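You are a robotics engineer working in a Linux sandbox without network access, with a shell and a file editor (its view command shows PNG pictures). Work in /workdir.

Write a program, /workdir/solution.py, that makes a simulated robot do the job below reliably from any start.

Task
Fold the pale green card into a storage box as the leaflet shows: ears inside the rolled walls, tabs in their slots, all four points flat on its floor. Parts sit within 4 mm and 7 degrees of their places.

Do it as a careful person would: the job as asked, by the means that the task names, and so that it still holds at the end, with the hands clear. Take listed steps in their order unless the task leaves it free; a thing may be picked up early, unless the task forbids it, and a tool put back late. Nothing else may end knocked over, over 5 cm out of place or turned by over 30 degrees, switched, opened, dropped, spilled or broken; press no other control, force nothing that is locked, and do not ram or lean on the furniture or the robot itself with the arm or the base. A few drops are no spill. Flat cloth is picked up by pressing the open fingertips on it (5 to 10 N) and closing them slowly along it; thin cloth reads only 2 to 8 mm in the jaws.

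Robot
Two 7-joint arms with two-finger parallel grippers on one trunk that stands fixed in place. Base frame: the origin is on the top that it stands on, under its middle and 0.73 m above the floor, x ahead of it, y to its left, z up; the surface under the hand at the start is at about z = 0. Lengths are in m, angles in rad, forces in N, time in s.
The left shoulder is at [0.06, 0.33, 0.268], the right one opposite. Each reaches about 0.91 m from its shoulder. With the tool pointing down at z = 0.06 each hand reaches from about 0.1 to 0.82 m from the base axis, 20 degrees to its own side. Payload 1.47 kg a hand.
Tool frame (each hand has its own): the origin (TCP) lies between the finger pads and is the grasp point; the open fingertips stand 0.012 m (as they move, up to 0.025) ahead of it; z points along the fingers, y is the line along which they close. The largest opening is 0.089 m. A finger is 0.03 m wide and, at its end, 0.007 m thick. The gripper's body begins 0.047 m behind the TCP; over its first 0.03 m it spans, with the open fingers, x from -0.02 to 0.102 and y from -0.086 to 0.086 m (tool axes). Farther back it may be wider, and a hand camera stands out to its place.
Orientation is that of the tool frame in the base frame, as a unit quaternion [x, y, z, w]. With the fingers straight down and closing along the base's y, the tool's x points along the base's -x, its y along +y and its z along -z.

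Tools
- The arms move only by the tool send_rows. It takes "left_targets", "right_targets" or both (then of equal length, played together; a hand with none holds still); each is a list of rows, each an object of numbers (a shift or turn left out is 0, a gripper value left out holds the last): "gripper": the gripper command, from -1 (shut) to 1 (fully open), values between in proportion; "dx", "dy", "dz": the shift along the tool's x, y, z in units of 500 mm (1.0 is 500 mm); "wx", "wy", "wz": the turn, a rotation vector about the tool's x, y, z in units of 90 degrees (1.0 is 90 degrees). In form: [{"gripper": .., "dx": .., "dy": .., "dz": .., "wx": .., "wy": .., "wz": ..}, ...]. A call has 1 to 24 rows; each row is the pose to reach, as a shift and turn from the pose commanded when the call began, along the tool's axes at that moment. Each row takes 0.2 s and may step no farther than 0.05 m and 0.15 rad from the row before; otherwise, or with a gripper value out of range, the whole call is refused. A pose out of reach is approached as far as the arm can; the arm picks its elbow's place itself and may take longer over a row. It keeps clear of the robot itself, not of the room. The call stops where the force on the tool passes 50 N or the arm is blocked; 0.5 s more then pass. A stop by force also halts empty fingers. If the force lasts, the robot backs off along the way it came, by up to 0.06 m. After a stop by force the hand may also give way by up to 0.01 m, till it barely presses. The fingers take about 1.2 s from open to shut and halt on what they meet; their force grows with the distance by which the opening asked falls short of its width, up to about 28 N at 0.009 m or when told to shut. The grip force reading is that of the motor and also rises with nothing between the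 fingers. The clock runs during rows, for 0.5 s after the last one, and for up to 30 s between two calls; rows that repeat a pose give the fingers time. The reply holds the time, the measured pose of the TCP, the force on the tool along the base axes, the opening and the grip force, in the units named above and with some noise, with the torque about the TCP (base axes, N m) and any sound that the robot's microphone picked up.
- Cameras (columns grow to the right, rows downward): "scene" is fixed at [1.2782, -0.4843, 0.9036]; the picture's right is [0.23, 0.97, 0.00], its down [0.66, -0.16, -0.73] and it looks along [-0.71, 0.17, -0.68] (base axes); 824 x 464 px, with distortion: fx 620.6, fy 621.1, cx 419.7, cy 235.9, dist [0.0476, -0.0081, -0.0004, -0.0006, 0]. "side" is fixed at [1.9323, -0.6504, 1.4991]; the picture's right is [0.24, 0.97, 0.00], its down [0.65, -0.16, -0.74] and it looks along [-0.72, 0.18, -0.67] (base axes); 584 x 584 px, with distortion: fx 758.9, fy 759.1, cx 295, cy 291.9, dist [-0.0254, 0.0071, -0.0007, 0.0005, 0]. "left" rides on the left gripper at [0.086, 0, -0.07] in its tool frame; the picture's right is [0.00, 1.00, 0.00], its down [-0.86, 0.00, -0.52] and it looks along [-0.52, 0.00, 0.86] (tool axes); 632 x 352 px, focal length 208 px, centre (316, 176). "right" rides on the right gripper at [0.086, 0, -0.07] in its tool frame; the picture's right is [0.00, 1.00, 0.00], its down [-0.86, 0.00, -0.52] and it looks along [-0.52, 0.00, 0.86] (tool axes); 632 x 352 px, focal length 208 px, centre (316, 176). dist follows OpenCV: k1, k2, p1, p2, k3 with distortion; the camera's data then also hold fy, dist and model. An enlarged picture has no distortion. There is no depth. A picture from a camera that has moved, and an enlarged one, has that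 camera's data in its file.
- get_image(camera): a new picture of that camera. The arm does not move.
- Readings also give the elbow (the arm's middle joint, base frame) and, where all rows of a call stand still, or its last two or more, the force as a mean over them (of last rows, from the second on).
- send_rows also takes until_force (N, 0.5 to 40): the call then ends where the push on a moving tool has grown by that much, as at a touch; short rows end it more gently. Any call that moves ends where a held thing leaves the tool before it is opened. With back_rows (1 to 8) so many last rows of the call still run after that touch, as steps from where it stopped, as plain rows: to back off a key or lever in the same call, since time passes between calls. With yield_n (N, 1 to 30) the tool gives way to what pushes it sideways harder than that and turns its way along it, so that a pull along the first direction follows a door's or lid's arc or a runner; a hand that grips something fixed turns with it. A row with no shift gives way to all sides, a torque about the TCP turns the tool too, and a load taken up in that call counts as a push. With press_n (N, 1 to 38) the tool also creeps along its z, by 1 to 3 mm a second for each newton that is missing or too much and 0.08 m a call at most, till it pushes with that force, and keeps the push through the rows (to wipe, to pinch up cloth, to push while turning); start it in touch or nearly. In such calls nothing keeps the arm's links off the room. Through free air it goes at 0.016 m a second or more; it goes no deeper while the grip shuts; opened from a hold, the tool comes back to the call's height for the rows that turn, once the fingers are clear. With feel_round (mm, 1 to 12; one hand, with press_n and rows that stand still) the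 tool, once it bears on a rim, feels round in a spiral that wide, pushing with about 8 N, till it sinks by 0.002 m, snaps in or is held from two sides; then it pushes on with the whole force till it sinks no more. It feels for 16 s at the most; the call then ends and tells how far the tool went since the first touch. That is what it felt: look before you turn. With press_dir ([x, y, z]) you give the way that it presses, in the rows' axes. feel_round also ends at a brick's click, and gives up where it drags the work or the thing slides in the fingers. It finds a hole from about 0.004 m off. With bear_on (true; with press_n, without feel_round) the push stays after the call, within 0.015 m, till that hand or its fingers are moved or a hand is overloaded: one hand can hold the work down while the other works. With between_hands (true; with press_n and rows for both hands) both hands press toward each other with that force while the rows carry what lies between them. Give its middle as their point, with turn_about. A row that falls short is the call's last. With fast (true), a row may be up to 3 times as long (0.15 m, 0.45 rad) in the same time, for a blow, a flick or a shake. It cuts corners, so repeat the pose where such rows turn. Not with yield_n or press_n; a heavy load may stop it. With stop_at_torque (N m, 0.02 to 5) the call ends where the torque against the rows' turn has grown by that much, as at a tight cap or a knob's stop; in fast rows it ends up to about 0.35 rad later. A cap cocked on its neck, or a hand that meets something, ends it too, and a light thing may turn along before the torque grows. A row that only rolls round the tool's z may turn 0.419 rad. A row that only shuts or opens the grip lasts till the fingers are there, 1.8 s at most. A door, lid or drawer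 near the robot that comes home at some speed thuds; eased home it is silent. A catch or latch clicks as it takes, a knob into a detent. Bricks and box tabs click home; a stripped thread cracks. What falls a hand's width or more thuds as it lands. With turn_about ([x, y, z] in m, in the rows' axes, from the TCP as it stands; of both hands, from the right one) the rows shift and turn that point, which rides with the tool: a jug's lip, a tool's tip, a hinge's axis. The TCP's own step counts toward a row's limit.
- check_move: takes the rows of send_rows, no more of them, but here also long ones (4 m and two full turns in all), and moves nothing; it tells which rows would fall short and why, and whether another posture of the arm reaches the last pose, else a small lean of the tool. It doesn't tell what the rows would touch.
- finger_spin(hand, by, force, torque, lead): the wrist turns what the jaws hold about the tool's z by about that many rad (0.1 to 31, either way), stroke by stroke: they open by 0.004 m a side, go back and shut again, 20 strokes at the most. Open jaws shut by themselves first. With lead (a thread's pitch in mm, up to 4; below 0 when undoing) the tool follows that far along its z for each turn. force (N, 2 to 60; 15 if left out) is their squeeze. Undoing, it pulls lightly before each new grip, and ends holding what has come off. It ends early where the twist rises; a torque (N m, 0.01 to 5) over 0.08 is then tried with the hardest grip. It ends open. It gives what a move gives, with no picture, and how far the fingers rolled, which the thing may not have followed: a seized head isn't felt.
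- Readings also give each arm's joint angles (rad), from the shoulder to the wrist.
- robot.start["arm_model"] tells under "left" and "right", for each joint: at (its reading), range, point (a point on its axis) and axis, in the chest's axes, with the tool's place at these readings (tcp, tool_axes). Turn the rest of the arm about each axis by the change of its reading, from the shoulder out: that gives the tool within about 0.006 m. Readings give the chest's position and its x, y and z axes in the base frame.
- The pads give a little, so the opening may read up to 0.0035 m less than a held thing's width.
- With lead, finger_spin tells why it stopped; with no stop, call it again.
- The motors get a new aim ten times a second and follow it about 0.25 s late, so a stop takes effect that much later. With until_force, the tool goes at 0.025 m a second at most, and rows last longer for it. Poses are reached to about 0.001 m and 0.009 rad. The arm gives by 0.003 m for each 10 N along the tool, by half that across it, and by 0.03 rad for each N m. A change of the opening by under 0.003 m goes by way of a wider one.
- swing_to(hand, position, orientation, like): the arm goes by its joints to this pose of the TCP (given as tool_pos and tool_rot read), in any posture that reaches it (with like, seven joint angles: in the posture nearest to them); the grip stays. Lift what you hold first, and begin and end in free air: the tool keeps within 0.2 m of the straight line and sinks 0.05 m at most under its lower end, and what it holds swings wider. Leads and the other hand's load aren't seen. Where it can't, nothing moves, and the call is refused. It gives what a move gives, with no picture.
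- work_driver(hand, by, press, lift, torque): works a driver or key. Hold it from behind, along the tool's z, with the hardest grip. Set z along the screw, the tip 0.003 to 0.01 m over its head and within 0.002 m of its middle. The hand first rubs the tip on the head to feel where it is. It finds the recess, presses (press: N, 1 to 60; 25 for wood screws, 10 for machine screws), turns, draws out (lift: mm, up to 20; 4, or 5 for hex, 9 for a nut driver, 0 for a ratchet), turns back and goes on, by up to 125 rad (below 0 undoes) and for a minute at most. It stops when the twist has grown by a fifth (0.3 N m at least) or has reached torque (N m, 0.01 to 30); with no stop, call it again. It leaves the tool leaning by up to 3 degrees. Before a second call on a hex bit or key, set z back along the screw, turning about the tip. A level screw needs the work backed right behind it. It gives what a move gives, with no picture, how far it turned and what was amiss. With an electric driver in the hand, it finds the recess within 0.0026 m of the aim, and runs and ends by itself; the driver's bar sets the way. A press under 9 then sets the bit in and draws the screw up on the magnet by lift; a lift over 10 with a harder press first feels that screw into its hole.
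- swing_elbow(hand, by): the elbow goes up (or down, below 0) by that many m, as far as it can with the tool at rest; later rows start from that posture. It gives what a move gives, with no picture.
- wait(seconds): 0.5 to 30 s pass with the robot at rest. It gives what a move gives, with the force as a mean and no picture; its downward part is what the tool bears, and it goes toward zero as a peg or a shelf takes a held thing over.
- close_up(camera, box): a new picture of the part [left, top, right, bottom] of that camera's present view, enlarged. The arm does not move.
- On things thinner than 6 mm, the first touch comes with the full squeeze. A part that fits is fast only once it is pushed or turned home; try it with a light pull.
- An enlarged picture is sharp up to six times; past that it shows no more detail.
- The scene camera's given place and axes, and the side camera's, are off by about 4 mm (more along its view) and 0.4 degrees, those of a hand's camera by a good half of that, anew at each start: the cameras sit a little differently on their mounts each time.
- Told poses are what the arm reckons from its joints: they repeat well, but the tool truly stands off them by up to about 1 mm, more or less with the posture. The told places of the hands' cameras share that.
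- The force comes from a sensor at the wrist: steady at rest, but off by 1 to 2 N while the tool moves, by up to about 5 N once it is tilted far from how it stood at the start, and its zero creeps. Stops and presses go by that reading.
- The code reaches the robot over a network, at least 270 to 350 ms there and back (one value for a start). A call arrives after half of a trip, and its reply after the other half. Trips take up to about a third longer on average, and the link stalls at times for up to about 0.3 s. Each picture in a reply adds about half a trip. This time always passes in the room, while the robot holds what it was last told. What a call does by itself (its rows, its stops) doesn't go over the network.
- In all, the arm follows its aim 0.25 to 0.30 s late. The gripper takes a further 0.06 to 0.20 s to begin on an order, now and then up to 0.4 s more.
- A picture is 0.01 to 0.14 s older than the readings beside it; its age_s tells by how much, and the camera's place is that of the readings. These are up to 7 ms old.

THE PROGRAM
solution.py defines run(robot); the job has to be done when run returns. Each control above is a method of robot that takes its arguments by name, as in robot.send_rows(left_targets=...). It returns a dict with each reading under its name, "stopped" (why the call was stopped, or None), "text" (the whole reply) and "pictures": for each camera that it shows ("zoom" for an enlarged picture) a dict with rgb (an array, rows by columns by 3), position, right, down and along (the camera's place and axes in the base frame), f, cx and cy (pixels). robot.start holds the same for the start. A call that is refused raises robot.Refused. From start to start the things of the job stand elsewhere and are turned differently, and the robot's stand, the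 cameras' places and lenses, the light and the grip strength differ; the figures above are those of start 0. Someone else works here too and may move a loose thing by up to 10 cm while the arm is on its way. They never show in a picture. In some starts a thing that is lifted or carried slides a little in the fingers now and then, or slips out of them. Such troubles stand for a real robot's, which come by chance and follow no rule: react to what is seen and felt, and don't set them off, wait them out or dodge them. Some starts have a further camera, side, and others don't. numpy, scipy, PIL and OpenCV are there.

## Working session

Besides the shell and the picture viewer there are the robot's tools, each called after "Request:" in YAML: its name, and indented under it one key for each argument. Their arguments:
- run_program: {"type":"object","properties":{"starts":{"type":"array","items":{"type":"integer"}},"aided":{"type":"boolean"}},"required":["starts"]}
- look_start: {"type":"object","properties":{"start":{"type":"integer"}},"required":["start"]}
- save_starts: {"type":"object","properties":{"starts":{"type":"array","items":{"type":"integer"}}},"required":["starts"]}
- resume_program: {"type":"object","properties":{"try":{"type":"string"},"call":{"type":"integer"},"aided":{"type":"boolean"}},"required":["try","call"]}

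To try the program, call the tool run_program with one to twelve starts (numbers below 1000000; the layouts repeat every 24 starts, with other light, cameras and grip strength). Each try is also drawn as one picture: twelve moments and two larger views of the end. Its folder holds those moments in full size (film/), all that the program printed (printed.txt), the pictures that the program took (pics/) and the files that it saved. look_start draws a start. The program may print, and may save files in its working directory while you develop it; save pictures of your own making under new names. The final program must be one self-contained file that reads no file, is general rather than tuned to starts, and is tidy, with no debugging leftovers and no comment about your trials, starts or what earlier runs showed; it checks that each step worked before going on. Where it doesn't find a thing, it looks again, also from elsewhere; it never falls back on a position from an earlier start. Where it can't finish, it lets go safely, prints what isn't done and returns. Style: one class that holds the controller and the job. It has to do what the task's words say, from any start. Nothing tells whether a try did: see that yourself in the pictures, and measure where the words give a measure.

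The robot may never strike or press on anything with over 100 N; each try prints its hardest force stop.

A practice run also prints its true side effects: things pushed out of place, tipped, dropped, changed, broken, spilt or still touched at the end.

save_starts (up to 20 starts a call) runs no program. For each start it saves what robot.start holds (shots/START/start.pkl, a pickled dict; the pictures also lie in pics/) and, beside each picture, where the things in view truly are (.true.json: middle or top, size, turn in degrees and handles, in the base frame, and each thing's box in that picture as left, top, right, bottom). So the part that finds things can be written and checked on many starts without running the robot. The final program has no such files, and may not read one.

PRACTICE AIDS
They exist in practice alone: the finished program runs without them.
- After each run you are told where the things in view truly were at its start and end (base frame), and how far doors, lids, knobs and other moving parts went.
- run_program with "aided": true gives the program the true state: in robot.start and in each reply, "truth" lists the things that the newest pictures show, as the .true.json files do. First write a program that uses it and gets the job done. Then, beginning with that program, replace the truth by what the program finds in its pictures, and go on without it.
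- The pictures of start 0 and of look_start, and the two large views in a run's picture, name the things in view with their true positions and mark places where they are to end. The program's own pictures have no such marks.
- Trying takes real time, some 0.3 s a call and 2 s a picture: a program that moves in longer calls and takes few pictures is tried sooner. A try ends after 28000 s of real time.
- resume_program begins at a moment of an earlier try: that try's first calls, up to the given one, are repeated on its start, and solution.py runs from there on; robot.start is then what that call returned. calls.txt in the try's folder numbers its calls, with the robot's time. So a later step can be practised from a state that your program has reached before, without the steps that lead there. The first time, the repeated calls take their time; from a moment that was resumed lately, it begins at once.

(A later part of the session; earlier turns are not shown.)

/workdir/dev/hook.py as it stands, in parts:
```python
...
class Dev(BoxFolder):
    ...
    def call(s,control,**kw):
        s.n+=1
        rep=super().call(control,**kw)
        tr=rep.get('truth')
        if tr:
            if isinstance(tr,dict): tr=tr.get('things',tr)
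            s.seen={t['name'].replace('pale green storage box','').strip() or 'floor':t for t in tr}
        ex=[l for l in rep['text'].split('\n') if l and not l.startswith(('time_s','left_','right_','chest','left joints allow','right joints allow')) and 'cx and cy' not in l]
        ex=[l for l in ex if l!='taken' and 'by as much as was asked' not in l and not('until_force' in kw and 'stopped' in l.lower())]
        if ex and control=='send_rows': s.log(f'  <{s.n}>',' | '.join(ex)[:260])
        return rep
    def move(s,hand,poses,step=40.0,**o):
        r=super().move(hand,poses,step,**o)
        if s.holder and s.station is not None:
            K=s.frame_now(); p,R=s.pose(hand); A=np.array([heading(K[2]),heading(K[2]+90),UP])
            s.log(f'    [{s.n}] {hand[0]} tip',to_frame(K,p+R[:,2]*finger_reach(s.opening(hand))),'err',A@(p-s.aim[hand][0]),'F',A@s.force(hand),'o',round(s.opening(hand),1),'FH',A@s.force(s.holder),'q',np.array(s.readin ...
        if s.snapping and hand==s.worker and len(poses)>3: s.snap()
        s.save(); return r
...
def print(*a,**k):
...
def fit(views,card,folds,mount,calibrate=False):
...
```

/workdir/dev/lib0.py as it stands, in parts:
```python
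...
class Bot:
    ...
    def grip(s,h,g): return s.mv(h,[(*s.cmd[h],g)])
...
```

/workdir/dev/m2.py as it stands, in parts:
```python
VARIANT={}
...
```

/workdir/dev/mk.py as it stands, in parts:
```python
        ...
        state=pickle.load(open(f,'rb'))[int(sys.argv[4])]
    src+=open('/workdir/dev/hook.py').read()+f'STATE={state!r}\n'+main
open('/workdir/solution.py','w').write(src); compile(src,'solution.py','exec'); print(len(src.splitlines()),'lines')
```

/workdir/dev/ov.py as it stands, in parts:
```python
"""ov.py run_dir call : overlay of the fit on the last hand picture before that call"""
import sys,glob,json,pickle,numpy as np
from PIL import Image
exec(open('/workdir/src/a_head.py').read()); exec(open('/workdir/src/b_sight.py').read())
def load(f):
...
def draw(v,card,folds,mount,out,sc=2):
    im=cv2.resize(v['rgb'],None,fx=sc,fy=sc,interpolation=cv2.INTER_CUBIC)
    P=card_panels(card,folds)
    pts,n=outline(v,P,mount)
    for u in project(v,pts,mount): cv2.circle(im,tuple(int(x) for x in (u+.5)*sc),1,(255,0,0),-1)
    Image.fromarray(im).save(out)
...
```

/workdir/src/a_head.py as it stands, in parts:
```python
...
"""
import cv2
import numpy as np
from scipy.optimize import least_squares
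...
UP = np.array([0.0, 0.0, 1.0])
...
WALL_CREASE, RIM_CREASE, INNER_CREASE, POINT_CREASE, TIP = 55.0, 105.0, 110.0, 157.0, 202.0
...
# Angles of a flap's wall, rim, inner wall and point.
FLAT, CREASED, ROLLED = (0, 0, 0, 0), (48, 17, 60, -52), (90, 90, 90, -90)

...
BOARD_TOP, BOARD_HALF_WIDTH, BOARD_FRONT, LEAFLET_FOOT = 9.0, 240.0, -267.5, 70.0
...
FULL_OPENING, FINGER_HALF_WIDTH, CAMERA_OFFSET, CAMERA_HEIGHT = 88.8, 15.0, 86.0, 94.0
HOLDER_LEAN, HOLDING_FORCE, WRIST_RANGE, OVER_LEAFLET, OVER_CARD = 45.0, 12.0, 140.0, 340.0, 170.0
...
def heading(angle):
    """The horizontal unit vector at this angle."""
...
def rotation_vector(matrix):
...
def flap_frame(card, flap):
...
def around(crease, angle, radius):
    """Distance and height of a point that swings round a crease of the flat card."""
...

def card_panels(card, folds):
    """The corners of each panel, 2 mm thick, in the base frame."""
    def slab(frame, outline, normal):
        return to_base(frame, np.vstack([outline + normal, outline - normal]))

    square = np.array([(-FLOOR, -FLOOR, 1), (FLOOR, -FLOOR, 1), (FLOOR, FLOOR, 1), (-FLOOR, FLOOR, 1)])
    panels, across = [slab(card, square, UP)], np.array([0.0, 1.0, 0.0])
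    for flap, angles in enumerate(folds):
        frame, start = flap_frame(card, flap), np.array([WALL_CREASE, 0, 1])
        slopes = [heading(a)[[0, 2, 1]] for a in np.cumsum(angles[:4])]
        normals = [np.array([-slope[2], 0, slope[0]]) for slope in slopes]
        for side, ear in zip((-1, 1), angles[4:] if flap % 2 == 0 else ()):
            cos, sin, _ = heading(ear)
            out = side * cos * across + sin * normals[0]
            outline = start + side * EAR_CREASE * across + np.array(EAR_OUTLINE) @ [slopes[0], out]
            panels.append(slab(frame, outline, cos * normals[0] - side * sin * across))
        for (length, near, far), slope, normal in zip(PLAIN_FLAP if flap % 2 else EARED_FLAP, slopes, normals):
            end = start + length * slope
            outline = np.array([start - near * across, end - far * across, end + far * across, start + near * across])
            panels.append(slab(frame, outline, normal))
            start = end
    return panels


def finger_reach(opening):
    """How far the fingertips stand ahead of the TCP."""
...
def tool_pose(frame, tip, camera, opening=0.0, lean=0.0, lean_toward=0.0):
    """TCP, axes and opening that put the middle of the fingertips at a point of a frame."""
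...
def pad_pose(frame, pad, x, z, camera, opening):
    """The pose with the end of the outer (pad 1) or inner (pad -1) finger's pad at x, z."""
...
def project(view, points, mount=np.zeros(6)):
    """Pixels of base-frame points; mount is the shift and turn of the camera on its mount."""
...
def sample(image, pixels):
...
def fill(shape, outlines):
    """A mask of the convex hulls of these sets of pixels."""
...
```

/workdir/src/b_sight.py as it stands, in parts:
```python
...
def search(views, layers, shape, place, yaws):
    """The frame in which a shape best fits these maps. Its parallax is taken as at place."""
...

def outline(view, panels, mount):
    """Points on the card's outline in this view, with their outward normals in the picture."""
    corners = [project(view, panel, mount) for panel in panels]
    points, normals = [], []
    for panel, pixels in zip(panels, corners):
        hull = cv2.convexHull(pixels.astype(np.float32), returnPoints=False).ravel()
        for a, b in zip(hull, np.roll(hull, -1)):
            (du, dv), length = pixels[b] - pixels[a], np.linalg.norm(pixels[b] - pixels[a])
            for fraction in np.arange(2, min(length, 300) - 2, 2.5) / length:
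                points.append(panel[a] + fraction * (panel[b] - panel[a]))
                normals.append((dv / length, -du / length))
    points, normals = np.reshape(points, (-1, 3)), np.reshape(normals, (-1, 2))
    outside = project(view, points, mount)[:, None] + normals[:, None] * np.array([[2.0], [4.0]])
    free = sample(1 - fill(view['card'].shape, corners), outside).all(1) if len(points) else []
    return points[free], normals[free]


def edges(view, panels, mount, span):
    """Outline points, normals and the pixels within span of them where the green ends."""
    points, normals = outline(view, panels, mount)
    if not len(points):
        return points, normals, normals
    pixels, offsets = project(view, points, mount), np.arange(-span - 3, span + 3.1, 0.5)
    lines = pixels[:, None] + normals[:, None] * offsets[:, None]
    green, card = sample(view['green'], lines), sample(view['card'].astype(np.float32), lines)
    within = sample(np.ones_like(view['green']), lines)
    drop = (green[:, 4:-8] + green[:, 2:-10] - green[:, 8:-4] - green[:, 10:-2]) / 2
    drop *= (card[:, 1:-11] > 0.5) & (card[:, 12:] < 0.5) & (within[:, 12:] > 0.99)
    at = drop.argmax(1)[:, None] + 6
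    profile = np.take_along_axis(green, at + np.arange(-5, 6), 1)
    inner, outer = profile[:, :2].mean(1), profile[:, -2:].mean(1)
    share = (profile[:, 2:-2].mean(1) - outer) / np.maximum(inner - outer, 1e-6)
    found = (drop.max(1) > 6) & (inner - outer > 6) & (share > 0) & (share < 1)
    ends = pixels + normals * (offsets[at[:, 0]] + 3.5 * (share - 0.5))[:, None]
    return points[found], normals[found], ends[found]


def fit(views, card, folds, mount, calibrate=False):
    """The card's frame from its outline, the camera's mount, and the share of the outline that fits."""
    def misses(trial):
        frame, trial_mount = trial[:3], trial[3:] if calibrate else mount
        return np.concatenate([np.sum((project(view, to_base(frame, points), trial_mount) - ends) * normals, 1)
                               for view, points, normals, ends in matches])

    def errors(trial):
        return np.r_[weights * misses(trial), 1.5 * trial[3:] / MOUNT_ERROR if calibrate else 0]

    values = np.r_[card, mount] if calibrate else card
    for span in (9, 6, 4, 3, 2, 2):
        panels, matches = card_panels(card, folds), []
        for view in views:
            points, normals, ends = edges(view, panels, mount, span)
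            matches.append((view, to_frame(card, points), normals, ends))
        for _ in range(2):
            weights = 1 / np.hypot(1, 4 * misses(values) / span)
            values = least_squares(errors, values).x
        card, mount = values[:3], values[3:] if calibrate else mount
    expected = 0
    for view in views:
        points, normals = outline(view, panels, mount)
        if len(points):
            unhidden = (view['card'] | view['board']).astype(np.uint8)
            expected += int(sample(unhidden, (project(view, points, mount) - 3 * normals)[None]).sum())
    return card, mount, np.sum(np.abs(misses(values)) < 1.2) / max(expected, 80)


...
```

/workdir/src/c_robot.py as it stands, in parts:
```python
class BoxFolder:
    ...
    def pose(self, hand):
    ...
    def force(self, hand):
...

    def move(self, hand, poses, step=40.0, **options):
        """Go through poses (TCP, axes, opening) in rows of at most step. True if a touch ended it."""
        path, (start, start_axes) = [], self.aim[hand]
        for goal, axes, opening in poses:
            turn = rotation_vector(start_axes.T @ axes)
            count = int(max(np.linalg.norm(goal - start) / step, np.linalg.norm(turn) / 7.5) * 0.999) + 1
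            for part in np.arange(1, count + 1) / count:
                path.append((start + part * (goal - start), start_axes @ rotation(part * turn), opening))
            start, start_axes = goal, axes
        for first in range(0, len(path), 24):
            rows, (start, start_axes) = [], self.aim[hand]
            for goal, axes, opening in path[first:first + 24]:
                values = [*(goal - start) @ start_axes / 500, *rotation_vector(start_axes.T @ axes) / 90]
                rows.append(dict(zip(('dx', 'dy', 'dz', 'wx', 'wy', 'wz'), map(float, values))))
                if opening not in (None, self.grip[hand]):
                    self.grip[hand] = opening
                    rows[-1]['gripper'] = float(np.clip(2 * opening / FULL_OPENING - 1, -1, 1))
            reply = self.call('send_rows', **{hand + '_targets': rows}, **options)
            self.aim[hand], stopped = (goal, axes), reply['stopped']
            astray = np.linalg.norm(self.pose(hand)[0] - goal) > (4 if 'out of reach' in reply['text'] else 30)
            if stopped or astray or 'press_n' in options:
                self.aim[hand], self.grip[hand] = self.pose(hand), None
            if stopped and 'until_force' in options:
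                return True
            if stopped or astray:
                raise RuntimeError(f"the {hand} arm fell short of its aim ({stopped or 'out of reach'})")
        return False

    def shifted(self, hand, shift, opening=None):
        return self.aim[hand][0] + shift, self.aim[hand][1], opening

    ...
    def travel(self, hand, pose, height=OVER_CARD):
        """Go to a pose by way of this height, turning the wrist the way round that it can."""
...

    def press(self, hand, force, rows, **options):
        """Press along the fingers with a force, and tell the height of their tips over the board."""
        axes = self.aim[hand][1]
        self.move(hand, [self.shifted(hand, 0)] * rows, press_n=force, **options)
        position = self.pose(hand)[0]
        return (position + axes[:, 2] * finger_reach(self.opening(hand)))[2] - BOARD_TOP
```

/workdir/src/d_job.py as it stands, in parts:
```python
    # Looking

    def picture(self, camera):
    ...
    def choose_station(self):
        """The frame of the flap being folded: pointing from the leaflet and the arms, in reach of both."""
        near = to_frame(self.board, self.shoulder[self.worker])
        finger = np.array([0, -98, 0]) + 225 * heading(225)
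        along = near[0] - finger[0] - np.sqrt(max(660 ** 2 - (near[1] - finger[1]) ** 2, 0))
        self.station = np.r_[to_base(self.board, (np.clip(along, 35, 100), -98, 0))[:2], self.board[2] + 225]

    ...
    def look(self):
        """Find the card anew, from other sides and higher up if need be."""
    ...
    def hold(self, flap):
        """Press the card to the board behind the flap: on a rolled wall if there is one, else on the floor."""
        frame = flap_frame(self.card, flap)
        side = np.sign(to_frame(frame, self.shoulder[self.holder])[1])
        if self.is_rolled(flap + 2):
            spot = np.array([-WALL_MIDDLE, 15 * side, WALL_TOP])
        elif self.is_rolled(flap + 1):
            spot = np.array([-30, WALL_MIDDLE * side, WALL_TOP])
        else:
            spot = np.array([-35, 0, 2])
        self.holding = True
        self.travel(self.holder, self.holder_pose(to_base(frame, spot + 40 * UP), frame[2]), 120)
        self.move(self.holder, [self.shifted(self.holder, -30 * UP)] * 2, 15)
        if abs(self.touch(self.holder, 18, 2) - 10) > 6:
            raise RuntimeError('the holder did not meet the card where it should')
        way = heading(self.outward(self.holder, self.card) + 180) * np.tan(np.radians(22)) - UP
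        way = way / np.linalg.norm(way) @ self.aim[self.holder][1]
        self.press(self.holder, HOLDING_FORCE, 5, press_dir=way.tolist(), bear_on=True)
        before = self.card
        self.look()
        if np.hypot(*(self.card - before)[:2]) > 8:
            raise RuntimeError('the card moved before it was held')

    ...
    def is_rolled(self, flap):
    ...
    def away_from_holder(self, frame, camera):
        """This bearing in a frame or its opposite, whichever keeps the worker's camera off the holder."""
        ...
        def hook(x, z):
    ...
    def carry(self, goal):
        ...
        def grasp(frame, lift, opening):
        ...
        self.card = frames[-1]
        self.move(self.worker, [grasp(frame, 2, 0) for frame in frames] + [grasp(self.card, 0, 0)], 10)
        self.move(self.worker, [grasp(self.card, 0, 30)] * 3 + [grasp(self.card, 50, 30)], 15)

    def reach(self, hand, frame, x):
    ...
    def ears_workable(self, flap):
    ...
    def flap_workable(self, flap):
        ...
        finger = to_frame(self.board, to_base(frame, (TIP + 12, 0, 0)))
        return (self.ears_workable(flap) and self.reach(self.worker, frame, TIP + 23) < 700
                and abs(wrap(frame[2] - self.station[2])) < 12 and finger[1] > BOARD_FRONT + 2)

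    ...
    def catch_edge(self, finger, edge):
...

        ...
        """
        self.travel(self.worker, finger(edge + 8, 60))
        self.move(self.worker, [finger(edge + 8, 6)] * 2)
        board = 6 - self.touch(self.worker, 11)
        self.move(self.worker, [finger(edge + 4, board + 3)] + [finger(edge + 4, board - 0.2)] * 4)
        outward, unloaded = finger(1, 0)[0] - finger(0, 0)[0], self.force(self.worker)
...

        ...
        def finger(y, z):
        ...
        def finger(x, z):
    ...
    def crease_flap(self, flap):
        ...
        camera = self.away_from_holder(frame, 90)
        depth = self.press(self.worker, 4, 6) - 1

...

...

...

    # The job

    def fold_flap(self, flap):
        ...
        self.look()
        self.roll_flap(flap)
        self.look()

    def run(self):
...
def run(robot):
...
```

View /workdir/pics/m.png

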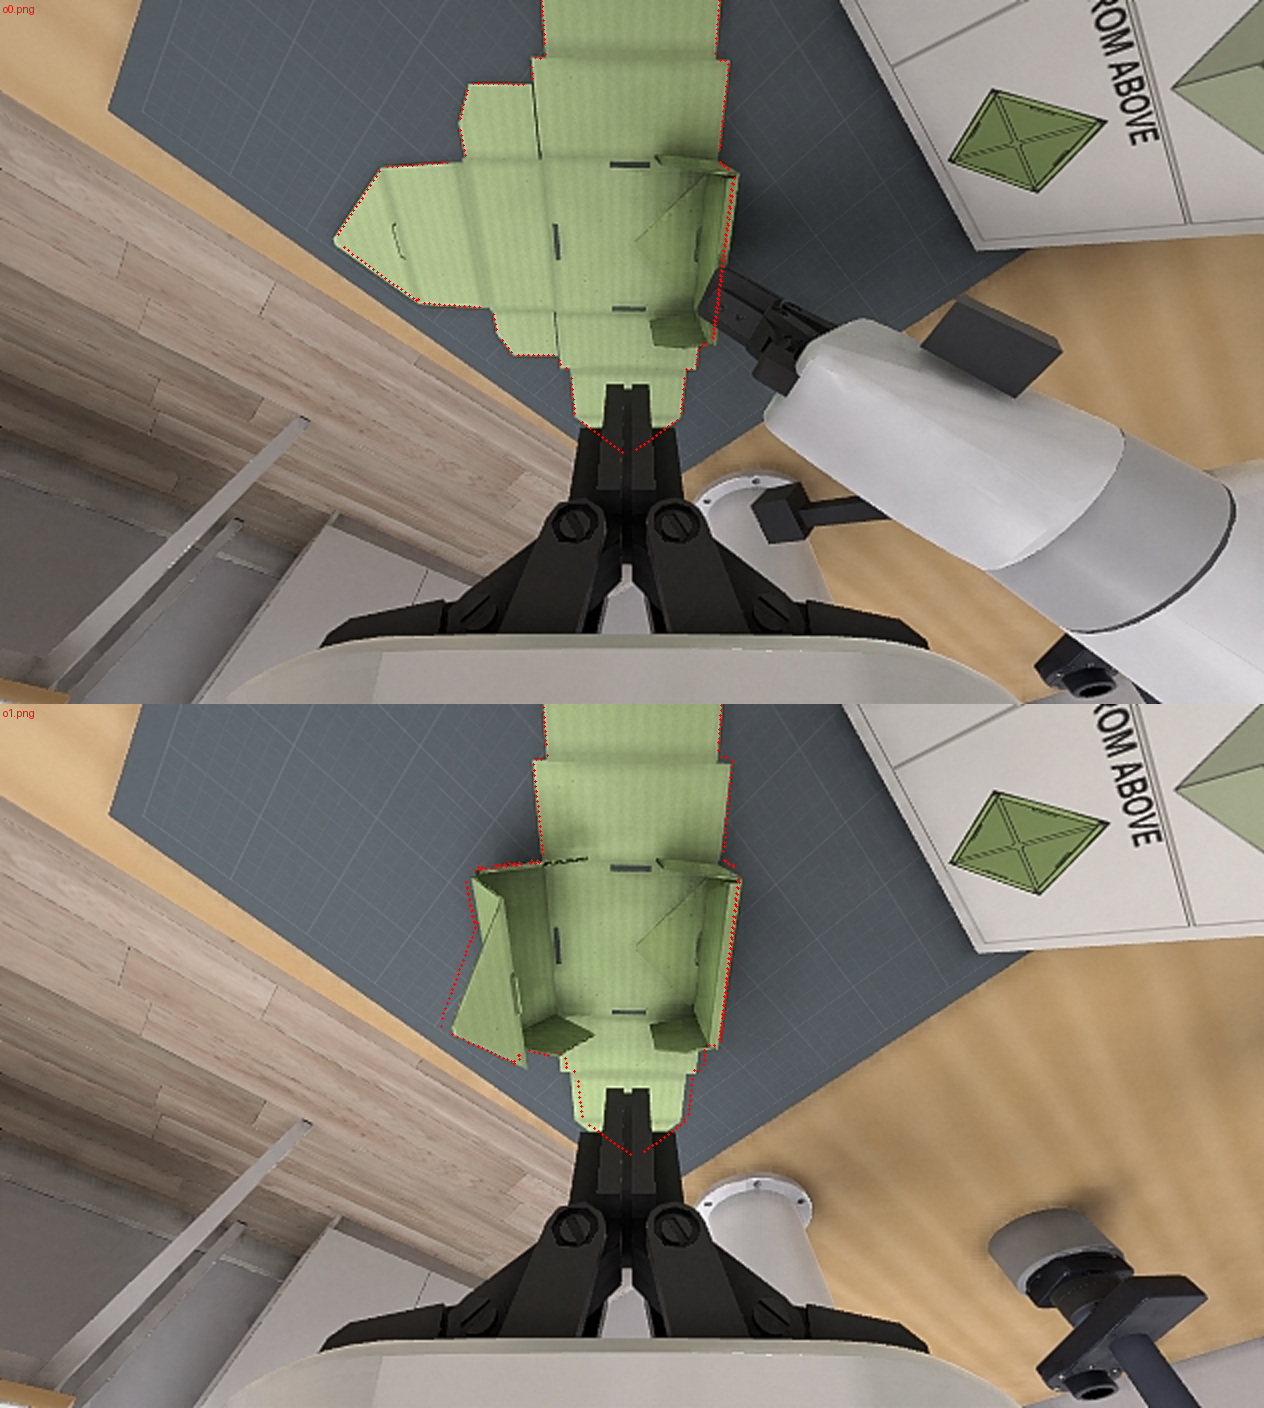

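```bash
cd /workdir && python - <<'E'
def sub(p,a,b,n=1):
    s=open(p).read(); assert s.count(a)>=1,(p,a); open(p,'w').write(s.replace(a,b) if n==0 else s.replace(a,b,n))
def between(p,a,b,new):
    s=open(p).read(); i=s.index(a); j=s.index(b,i); open(p,'w').write(s[:i]+new+s[j:])
H,S,R,J=['/workdir/src/'+f for f in('a_head.py','b_sight.py','c_robot.py','d_job.py')]
sub(H,"(0, 0, 0, 0), (48, 17, 60, -52), (90, 90, 90, -90)","(0, 0, 0, 0), (50, 27, 52, -56), (88, 90, 90, -88)")
sub(H,"import cv2\n","import re\n\nimport cv2\n")
sub(H,'''def card_panels(card, folds):
    """The corners of each panel, 2 mm thick, in the base frame."""''','''def card_panels(card, folds, flaps=range(4)):
    """The corners of the floor and of each panel of these flaps, 2 mm thick, in the base frame."""''')
sub(H,'''    for flap, angles in enumerate(folds):
        frame, start = flap_frame(card, flap), np.array([WALL_CREASE, 0, 1])''','''    for flap in flaps:
        frame, angles, start = flap_frame(card, flap), folds[flap], np.array([WALL_CREASE, 0, 1])''')
between(S,"def outline(","    points, normals = [], []",'''def outline(view, card, folds, mount):
    """Points on the card's outline in this view, with their outward normals in the picture.

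    A flap that is half folded stands at uncertain angles, so it gives no points.
    """
    panels = card_panels(card, folds, [flap for flap in range(4) if tuple(folds[flap, :4]) in (FLAT, ROLLED)])
    corners = [project(view, panel, mount) for panel in panels]
    covered = fill(view['card'].shape, [project(view, panel, mount) for panel in card_panels(card, folds)])
''')
sub(S,"sample(1 - fill(view['card'].shape, corners), outside)","sample(1 - covered, outside)")
sub(S,"def edges(view, panels, mount, span):","def edges(view, card, folds, mount, span):")
sub(S,'''    points, normals = outline(view, panels, mount)
    if not''','''    points, normals = outline(view, card, folds, mount)
    if not''')
sub(S,"green, card = sample(view['green'], lines), sample(view['card'].astype(np.float32), lines)","green, on_card = sample(view['green'], lines), sample(view['card'].astype(np.float32), lines)")
sub(S,"(card[:, 1:-11] > 0.5) & (card[:, 12:] < 0.5)","(on_card[:, 1:-11] > 0.5) & (on_card[:, 12:] < 0.5)")
sub(S,'''    """The card's frame from its outline, the camera's mount, and the share of the outline that fits."""''','''    """The card's frame from its outline, the camera's mount, and the share of the outline that fits.

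    Walls may lean a little, so a miss counts for less the higher up it is.
    """''')
sub(S,'''- ends) * normals, 1)
                               for view''','''- ends) * normals, 1)
                               / (1 + points[:, 2] / 30) for view''')
sub(S,"        panels, matches = card_panels(card, folds), []\n","        matches = []\n")
sub(S,"edges(view, panels, mount, span)","edges(view, card, folds, mount, span)")
sub(S,"outline(view, panels, mount)","outline(view, card, folds, mount)")
between(R,"        for first in range(0, len(path), 24):","    def shifted",'''        while path:
            rows, (start, start_axes) = [], self.aim[hand]
            for goal, axes, opening in path[:24]:
                values = [*(goal - start) @ start_axes / 500, *rotation_vector(start_axes.T @ axes) / 90]
                rows.append(dict(zip(('dx', 'dy', 'dz', 'wx', 'wy', 'wz'), map(float, values))))
                if opening not in (None, self.grip[hand]):
                    self.grip[hand] = opening
                    rows[-1]['gripper'] = float(np.clip(2 * opening / FULL_OPENING - 1, -1, 1))
            reply = self.call('send_rows', **{hand + '_targets': rows}, **options)
            self.aim[hand], stopped, done = (goal, axes), reply['stopped'], len(rows)
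            astray = np.linalg.norm(self.pose(hand)[0] - goal) > (4 if 'out of reach' in reply['text'] else 30)
            if stopped or astray or 'press_n' in options:
                self.aim[hand], self.grip[hand] = self.pose(hand), None
            if stopped and 'until_force' in options:
                return True
            if stopped and 'held thing' in stopped and not gripping:
                done = int(re.search(r'row (\\d+)', stopped).group(1))
            elif stopped or astray:
                raise RuntimeError(f"the {hand} arm fell short of its aim ({stopped or 'out of reach'})")
            path = path[done:]
        return False

''')
sub(R,'''    def move(self, hand, poses, step=40.0, **options):
        """Go through poses (TCP, axes, opening) in rows of at most step. True if a touch ended it."""''','''    def move(self, hand, poses, step=40.0, gripping=False, **options):
        """Go through poses (TCP, axes, opening) in rows of at most step. True if a touch ended it.

        It fails if the card leaves the fingers only where they are meant to be gripping it.
        """''')
between(R,"    def press(","    # Looking" if "    # Looking" in open(R).read() else "        return (position",'''    def bear_down(self, hand, force, rows=4):
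        """Lower the hand till it presses with a force, and tell how high its fingertips then are."""
        for _ in range(8):
            missing = force - self.force(hand)[2]
            if missing < 1:
                position, axes = self.pose(hand)
                return position[2] + axes[2, 2] * finger_reach(self.opening(hand)) - BOARD_TOP
            self.move(hand, [self.shifted(hand, -min(0.55 * missing, 3) * UP)] * rows)
        raise RuntimeError(f'the {hand} hand felt nothing under it')

#END''')
s=open(R).read(); open(R,'w').write(s[:s.index('#END')])
sub(J,'''        self.press(self.holder, HOLDING_FORCE, 5, press_dir=way.tolist(), bear_on=True)
''','''        self.move(self.holder, [self.shifted(self.holder, 0)] * 5,
                  press_n=HOLDING_FORCE, press_dir=way.tolist(), bear_on=True)
''')
sub(J,"660 ** 2","610 ** 2"); sub(J,"np.clip(along, 35, 100)","np.clip(along, 35, 115)")
sub(J,'''        return (self.ears_workable(flap) and self.reach(self.worker, frame, TIP + 23) < 700
''','''        farthest = max(self.reach(self.worker, self.station, TIP + 23) + 12, 620)
        return (self.ears_workable(flap) and self.reach(self.worker, frame, TIP + 23) < farthest
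''')
sub(J,'''        self.travel(self.worker, finger(edge + 8, 60))
        self.move(self.worker, [finger(edge + 8, 6)] * 2)''','''        self.travel(self.worker, finger(edge + 8, 60))
        if np.hypot(*(self.aim[self.worker][0] - self.shoulder[self.worker])[:2]) > 560:
            self.call('swing_elbow', hand=self.worker, by=0.1)
        self.move(self.worker, [finger(edge + 8, 6)] * 2)''')
sub(J,"[grasp(self.card, 0, 0)], 10)","[grasp(self.card, 0, 0)], 10, True)")
between(J,"        depth = self.press(self.worker, 4, 6) - 1","    # The job",'''        self.move(self.worker, [self.shifted(self.worker, -4 * UP)] * 4)
        depth = self.bear_down(self.worker, 4.5) - 0.5

        def lead(crease, angle, radius, lean=0):
            x, z = around(crease, angle, radius)
            tip = np.array([x, 0, z]) + depth * heading(90 - lean)[[0, 2, 1]]
            return tool_pose(frame, tip, camera, lean=lean)

        angles = (*range(10, 121, 10), *[120] * 6, 105, 90, 75, 60, 60, 65) if VARIANT['far'] else (*range(5, 66, 5), 65)
        self.move(self.worker, [lead(RIM_CREASE, angle, 52 + min(angle / 15, 2)) for angle in angles], gripping=True)
        way = [lead(RIM_CREASE, *place) for place in ((68, 50), (71, 48), (74, 46), (77, 44)) for _ in range(3)]
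        way += [lead(INNER_CREASE, angle, 44) for angle in (85, 90, 94, 94, 94)]
        self.move(self.worker, way, gripping=True)
        strut = self.bear_down(self.worker, 12) - depth
        print('depth', round(depth, 1), 'strut', round(strut, 1), self.force(self.worker))
        arc = [(50, 71), (55, 70), (60, 70), (70, 71), (80, 72), (90, 72, 3), (100, 72, 8), (110, 72, 14), (120, 72, 20),
               (130, 70, 25)] + [(136, 67, 25)] * 8 + [(125, 72, 20), (110, 76, 12), (95, 79, 4)]
        self.move(self.worker, [lead(INNER_CREASE, 94, 47)] * 3 + [lead(WALL_CREASE, *place) for place in arc], 8, True)
        self.move(self.worker, [self.shifted(self.worker, 0, 50)] * 4 + [self.shifted(self.worker, 70 * UP)])
        self.folds[flap, :4] = CREASED

    def roll_flap(self, flap):
        """Draw the inner wall in and down, and slide its tab over the floor into the slot."""
        frame = flap_frame(self.card, flap)
        camera = self.away_from_holder(frame, 90)

        def pad(x, z, opening=88):
            return pad_pose(frame, -1, x, z, camera, opening)

        self.travel(self.worker, pad(125, 150))
        self.move(self.worker, [pad(120, 100), pad(95, 90), pad(71, 80)], 20)
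        self.move(self.worker, [pad(43, 72), pad(20, 54), pad(14.5, 37)], 6)
        self.clicked = False
        way = [(14.5, 37, opening) for opening in (80, 72, 64, 56, 50, 46)] + [(17, 25, 42)]
        if VARIANT['early']:
            way += [(21, 18, 38), (25, 11, 34), (29, 5, 30), (32, 1, 26), (32, 1, 26), (32, 1, 26), (32, 1, 26)]
            slide = [(36, 1, 22), (40, 1, 18)]
        else:
            way += [(21, 20, 38), (25, 15, 34), (29, 11, 30), (33, 6, 26), (37, 1, 22), (37, 1, 22), (37, 1, 22), (37, 1, 22)]
            slide = [(40, 1, 18)]
        self.move(self.worker, [pad(*place) for place in way for _ in range(2)])
        self.move(self.worker, [pad(*place) for place in slide + [(43.5, 1, 14)] for _ in range(3)])
        self.move(self.worker, [pad(*place) for place in [(46.5, 0.5, 10.5), (49, 0, 7)] for _ in range(4)])
        print('seat', self.clicked, round(self.bear_down(self.worker, 11), 1), self.force(self.worker), self.clicked)
        self.move(self.worker, [self.shifted(self.worker, 0)] * 10)
        self.move(self.worker, [pad(49, 6, 7)] * 2 + [pad(42, 8, 25)] * 4 + [pad(35, 10, 45)] * 2 + [pad(35, 100, 45)])
        if self.clicked:
            self.folds[flap, :4] = ROLLED

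''')
sub(J,'''        self.roll_flap(flap)
        self.look()
''','''        for _ in range(2):
            self.roll_flap(flap)
            self.look()
            if self.is_rolled(flap):
                return
        raise RuntimeError('the tab did not click')
''')
sub('/workdir/dev/hook.py','''    def move(s,hand,poses,step=40.0,**o):
        r=super().move(hand,poses,step,**o)''','''    def move(s,hand,poses,step=40.0,gripping=False,**o):
        r=super().move(hand,poses,step,gripping,**o)''')
sub('/workdir/dev/hook.py',"if ex and control=='send_rows'","ex=[l for l in ex if 'hardest press' not in l]\n        if ex and control in('send_rows','swing_elbow')")
sub('/workdir/dev/hook.py',"and len(poses)>3","and len(poses)>4")
sub('/workdir/dev/ov.py',"pts,n=outline(v,P,mount)","pts,n=outline(v,card,folds,mount)")
sub('/workdir/dev/ov.py',"import sys,glob","import re,sys,glob")
E
tail -25 src/c_robot.py; head -5 src/d_job.py
cat > dev/tf.py <<'E'
import sys; sys.argv=sys.argv[:1]
exec(open('/workdir/dev/ov.py').read().split("if __name__")[0])
d='/workdir/runs/052_start4'; S=pickle.load(open(d+'/states.pkl','rb'))
for pic,call,err in ((123,96,(1,-.3,0)),(143,114,(.9,0,-.2)),(162,130,(1.3,-.4,.1)),(185,151,(1,-.3,0)),(259,219,(2.6,-3.4,1.4))):
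    s=pickle.loads(S[call]); v=load(glob.glob(f'{d}/pics/{pic:03d}_*.png')[0]); F=s['folds']
    for f in range(4):
        if F[f,0]==90: F[f,:4]=ROLLED
        elif F[f,0]>0: F[f,:4]=CREASED
    T=s['card']-err
    c,_,q=fit([v],T+[2,-2,1],F,s['mount']); print(call,(c-T).round(1),round(q,2))
E
python dev/tf.py
```

```text
            position = self.shoulder[hand] * [1, 1, 0] + distance * heading(direction) + z * UP
            way.append((position, tool_axes(direction + twist, lean), pose[2]))
        self.move(hand, way + [pose] * 3, 45)
        self.aim[hand] = self.pose(hand)
        self.move(hand, [pose])

    def touch(self, hand, depth, force=1.5):
        """Lower the hand till it touches, and tell how far it sank."""
        start, axes = self.aim[hand]
        if not self.move(hand, [self.shifted(hand, -depth * UP)], 1.0, until_force=force):
            raise RuntimeError(f'the {hand} hand felt nothing under it')
        sunk = start[2] - self.pose(hand)[0][2]
        self.aim[hand] = start - sunk * UP, axes
        return sunk

    def bear_down(self, hand, force, rows=4):
        """Lower the hand till it presses with a force, and tell how high its fingertips then are."""
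        for _ in range(8):
            missing = force - self.force(hand)[2]
            if missing < 1:
                position, axes = self.pose(hand)
                return position[2] + axes[2, 2] * finger_reach(self.opening(hand)) - BOARD_TOP
            self.move(hand, [self.shifted(hand, -min(0.55 * missing, 3) * UP)] * rows)
        raise RuntimeError(f'the {hand} hand felt nothing under it')

    # Looking

    def picture(self, camera):
        return classify(self.call('get_image', camera=camera)['pictures'][camera])

96 [ 0.9 -0.3  0. ] 0.92
114 [ 0.7 -0.3 -0.1] 0.96
130 [ 1.3 -0.2  0.1] 0.94
151 [ 1.  -0.3 -0. ] 0.84
219 [ 1.2 -0.6  0. ] 0.92
```

```bash
cd /workdir && cat > dev/m2.py <<'E'
VARIANT={}
TAB={(0.4611,-0.0337):(1,0),(0.4617,-0.0331):(0,0),(0.4623,-0.0086):(1,1),(0.4042,0.4972):(1,0),(0.3898,0.5086):(0,1),(0.3469,0.4062):(0,0)}
def main(s):
    p=s.robot.start['left_tool_pos']; k=min(TAB,key=lambda k:np.hypot(k[0]-p[0],k[1]-p[1]))
    VARIANT.update(early=TAB[k][0],far=TAB[k][1]); print(VARIANT)
    s.run()
E
python dev/mk.py dev dev/m2.py
```

```text
935 lines
```

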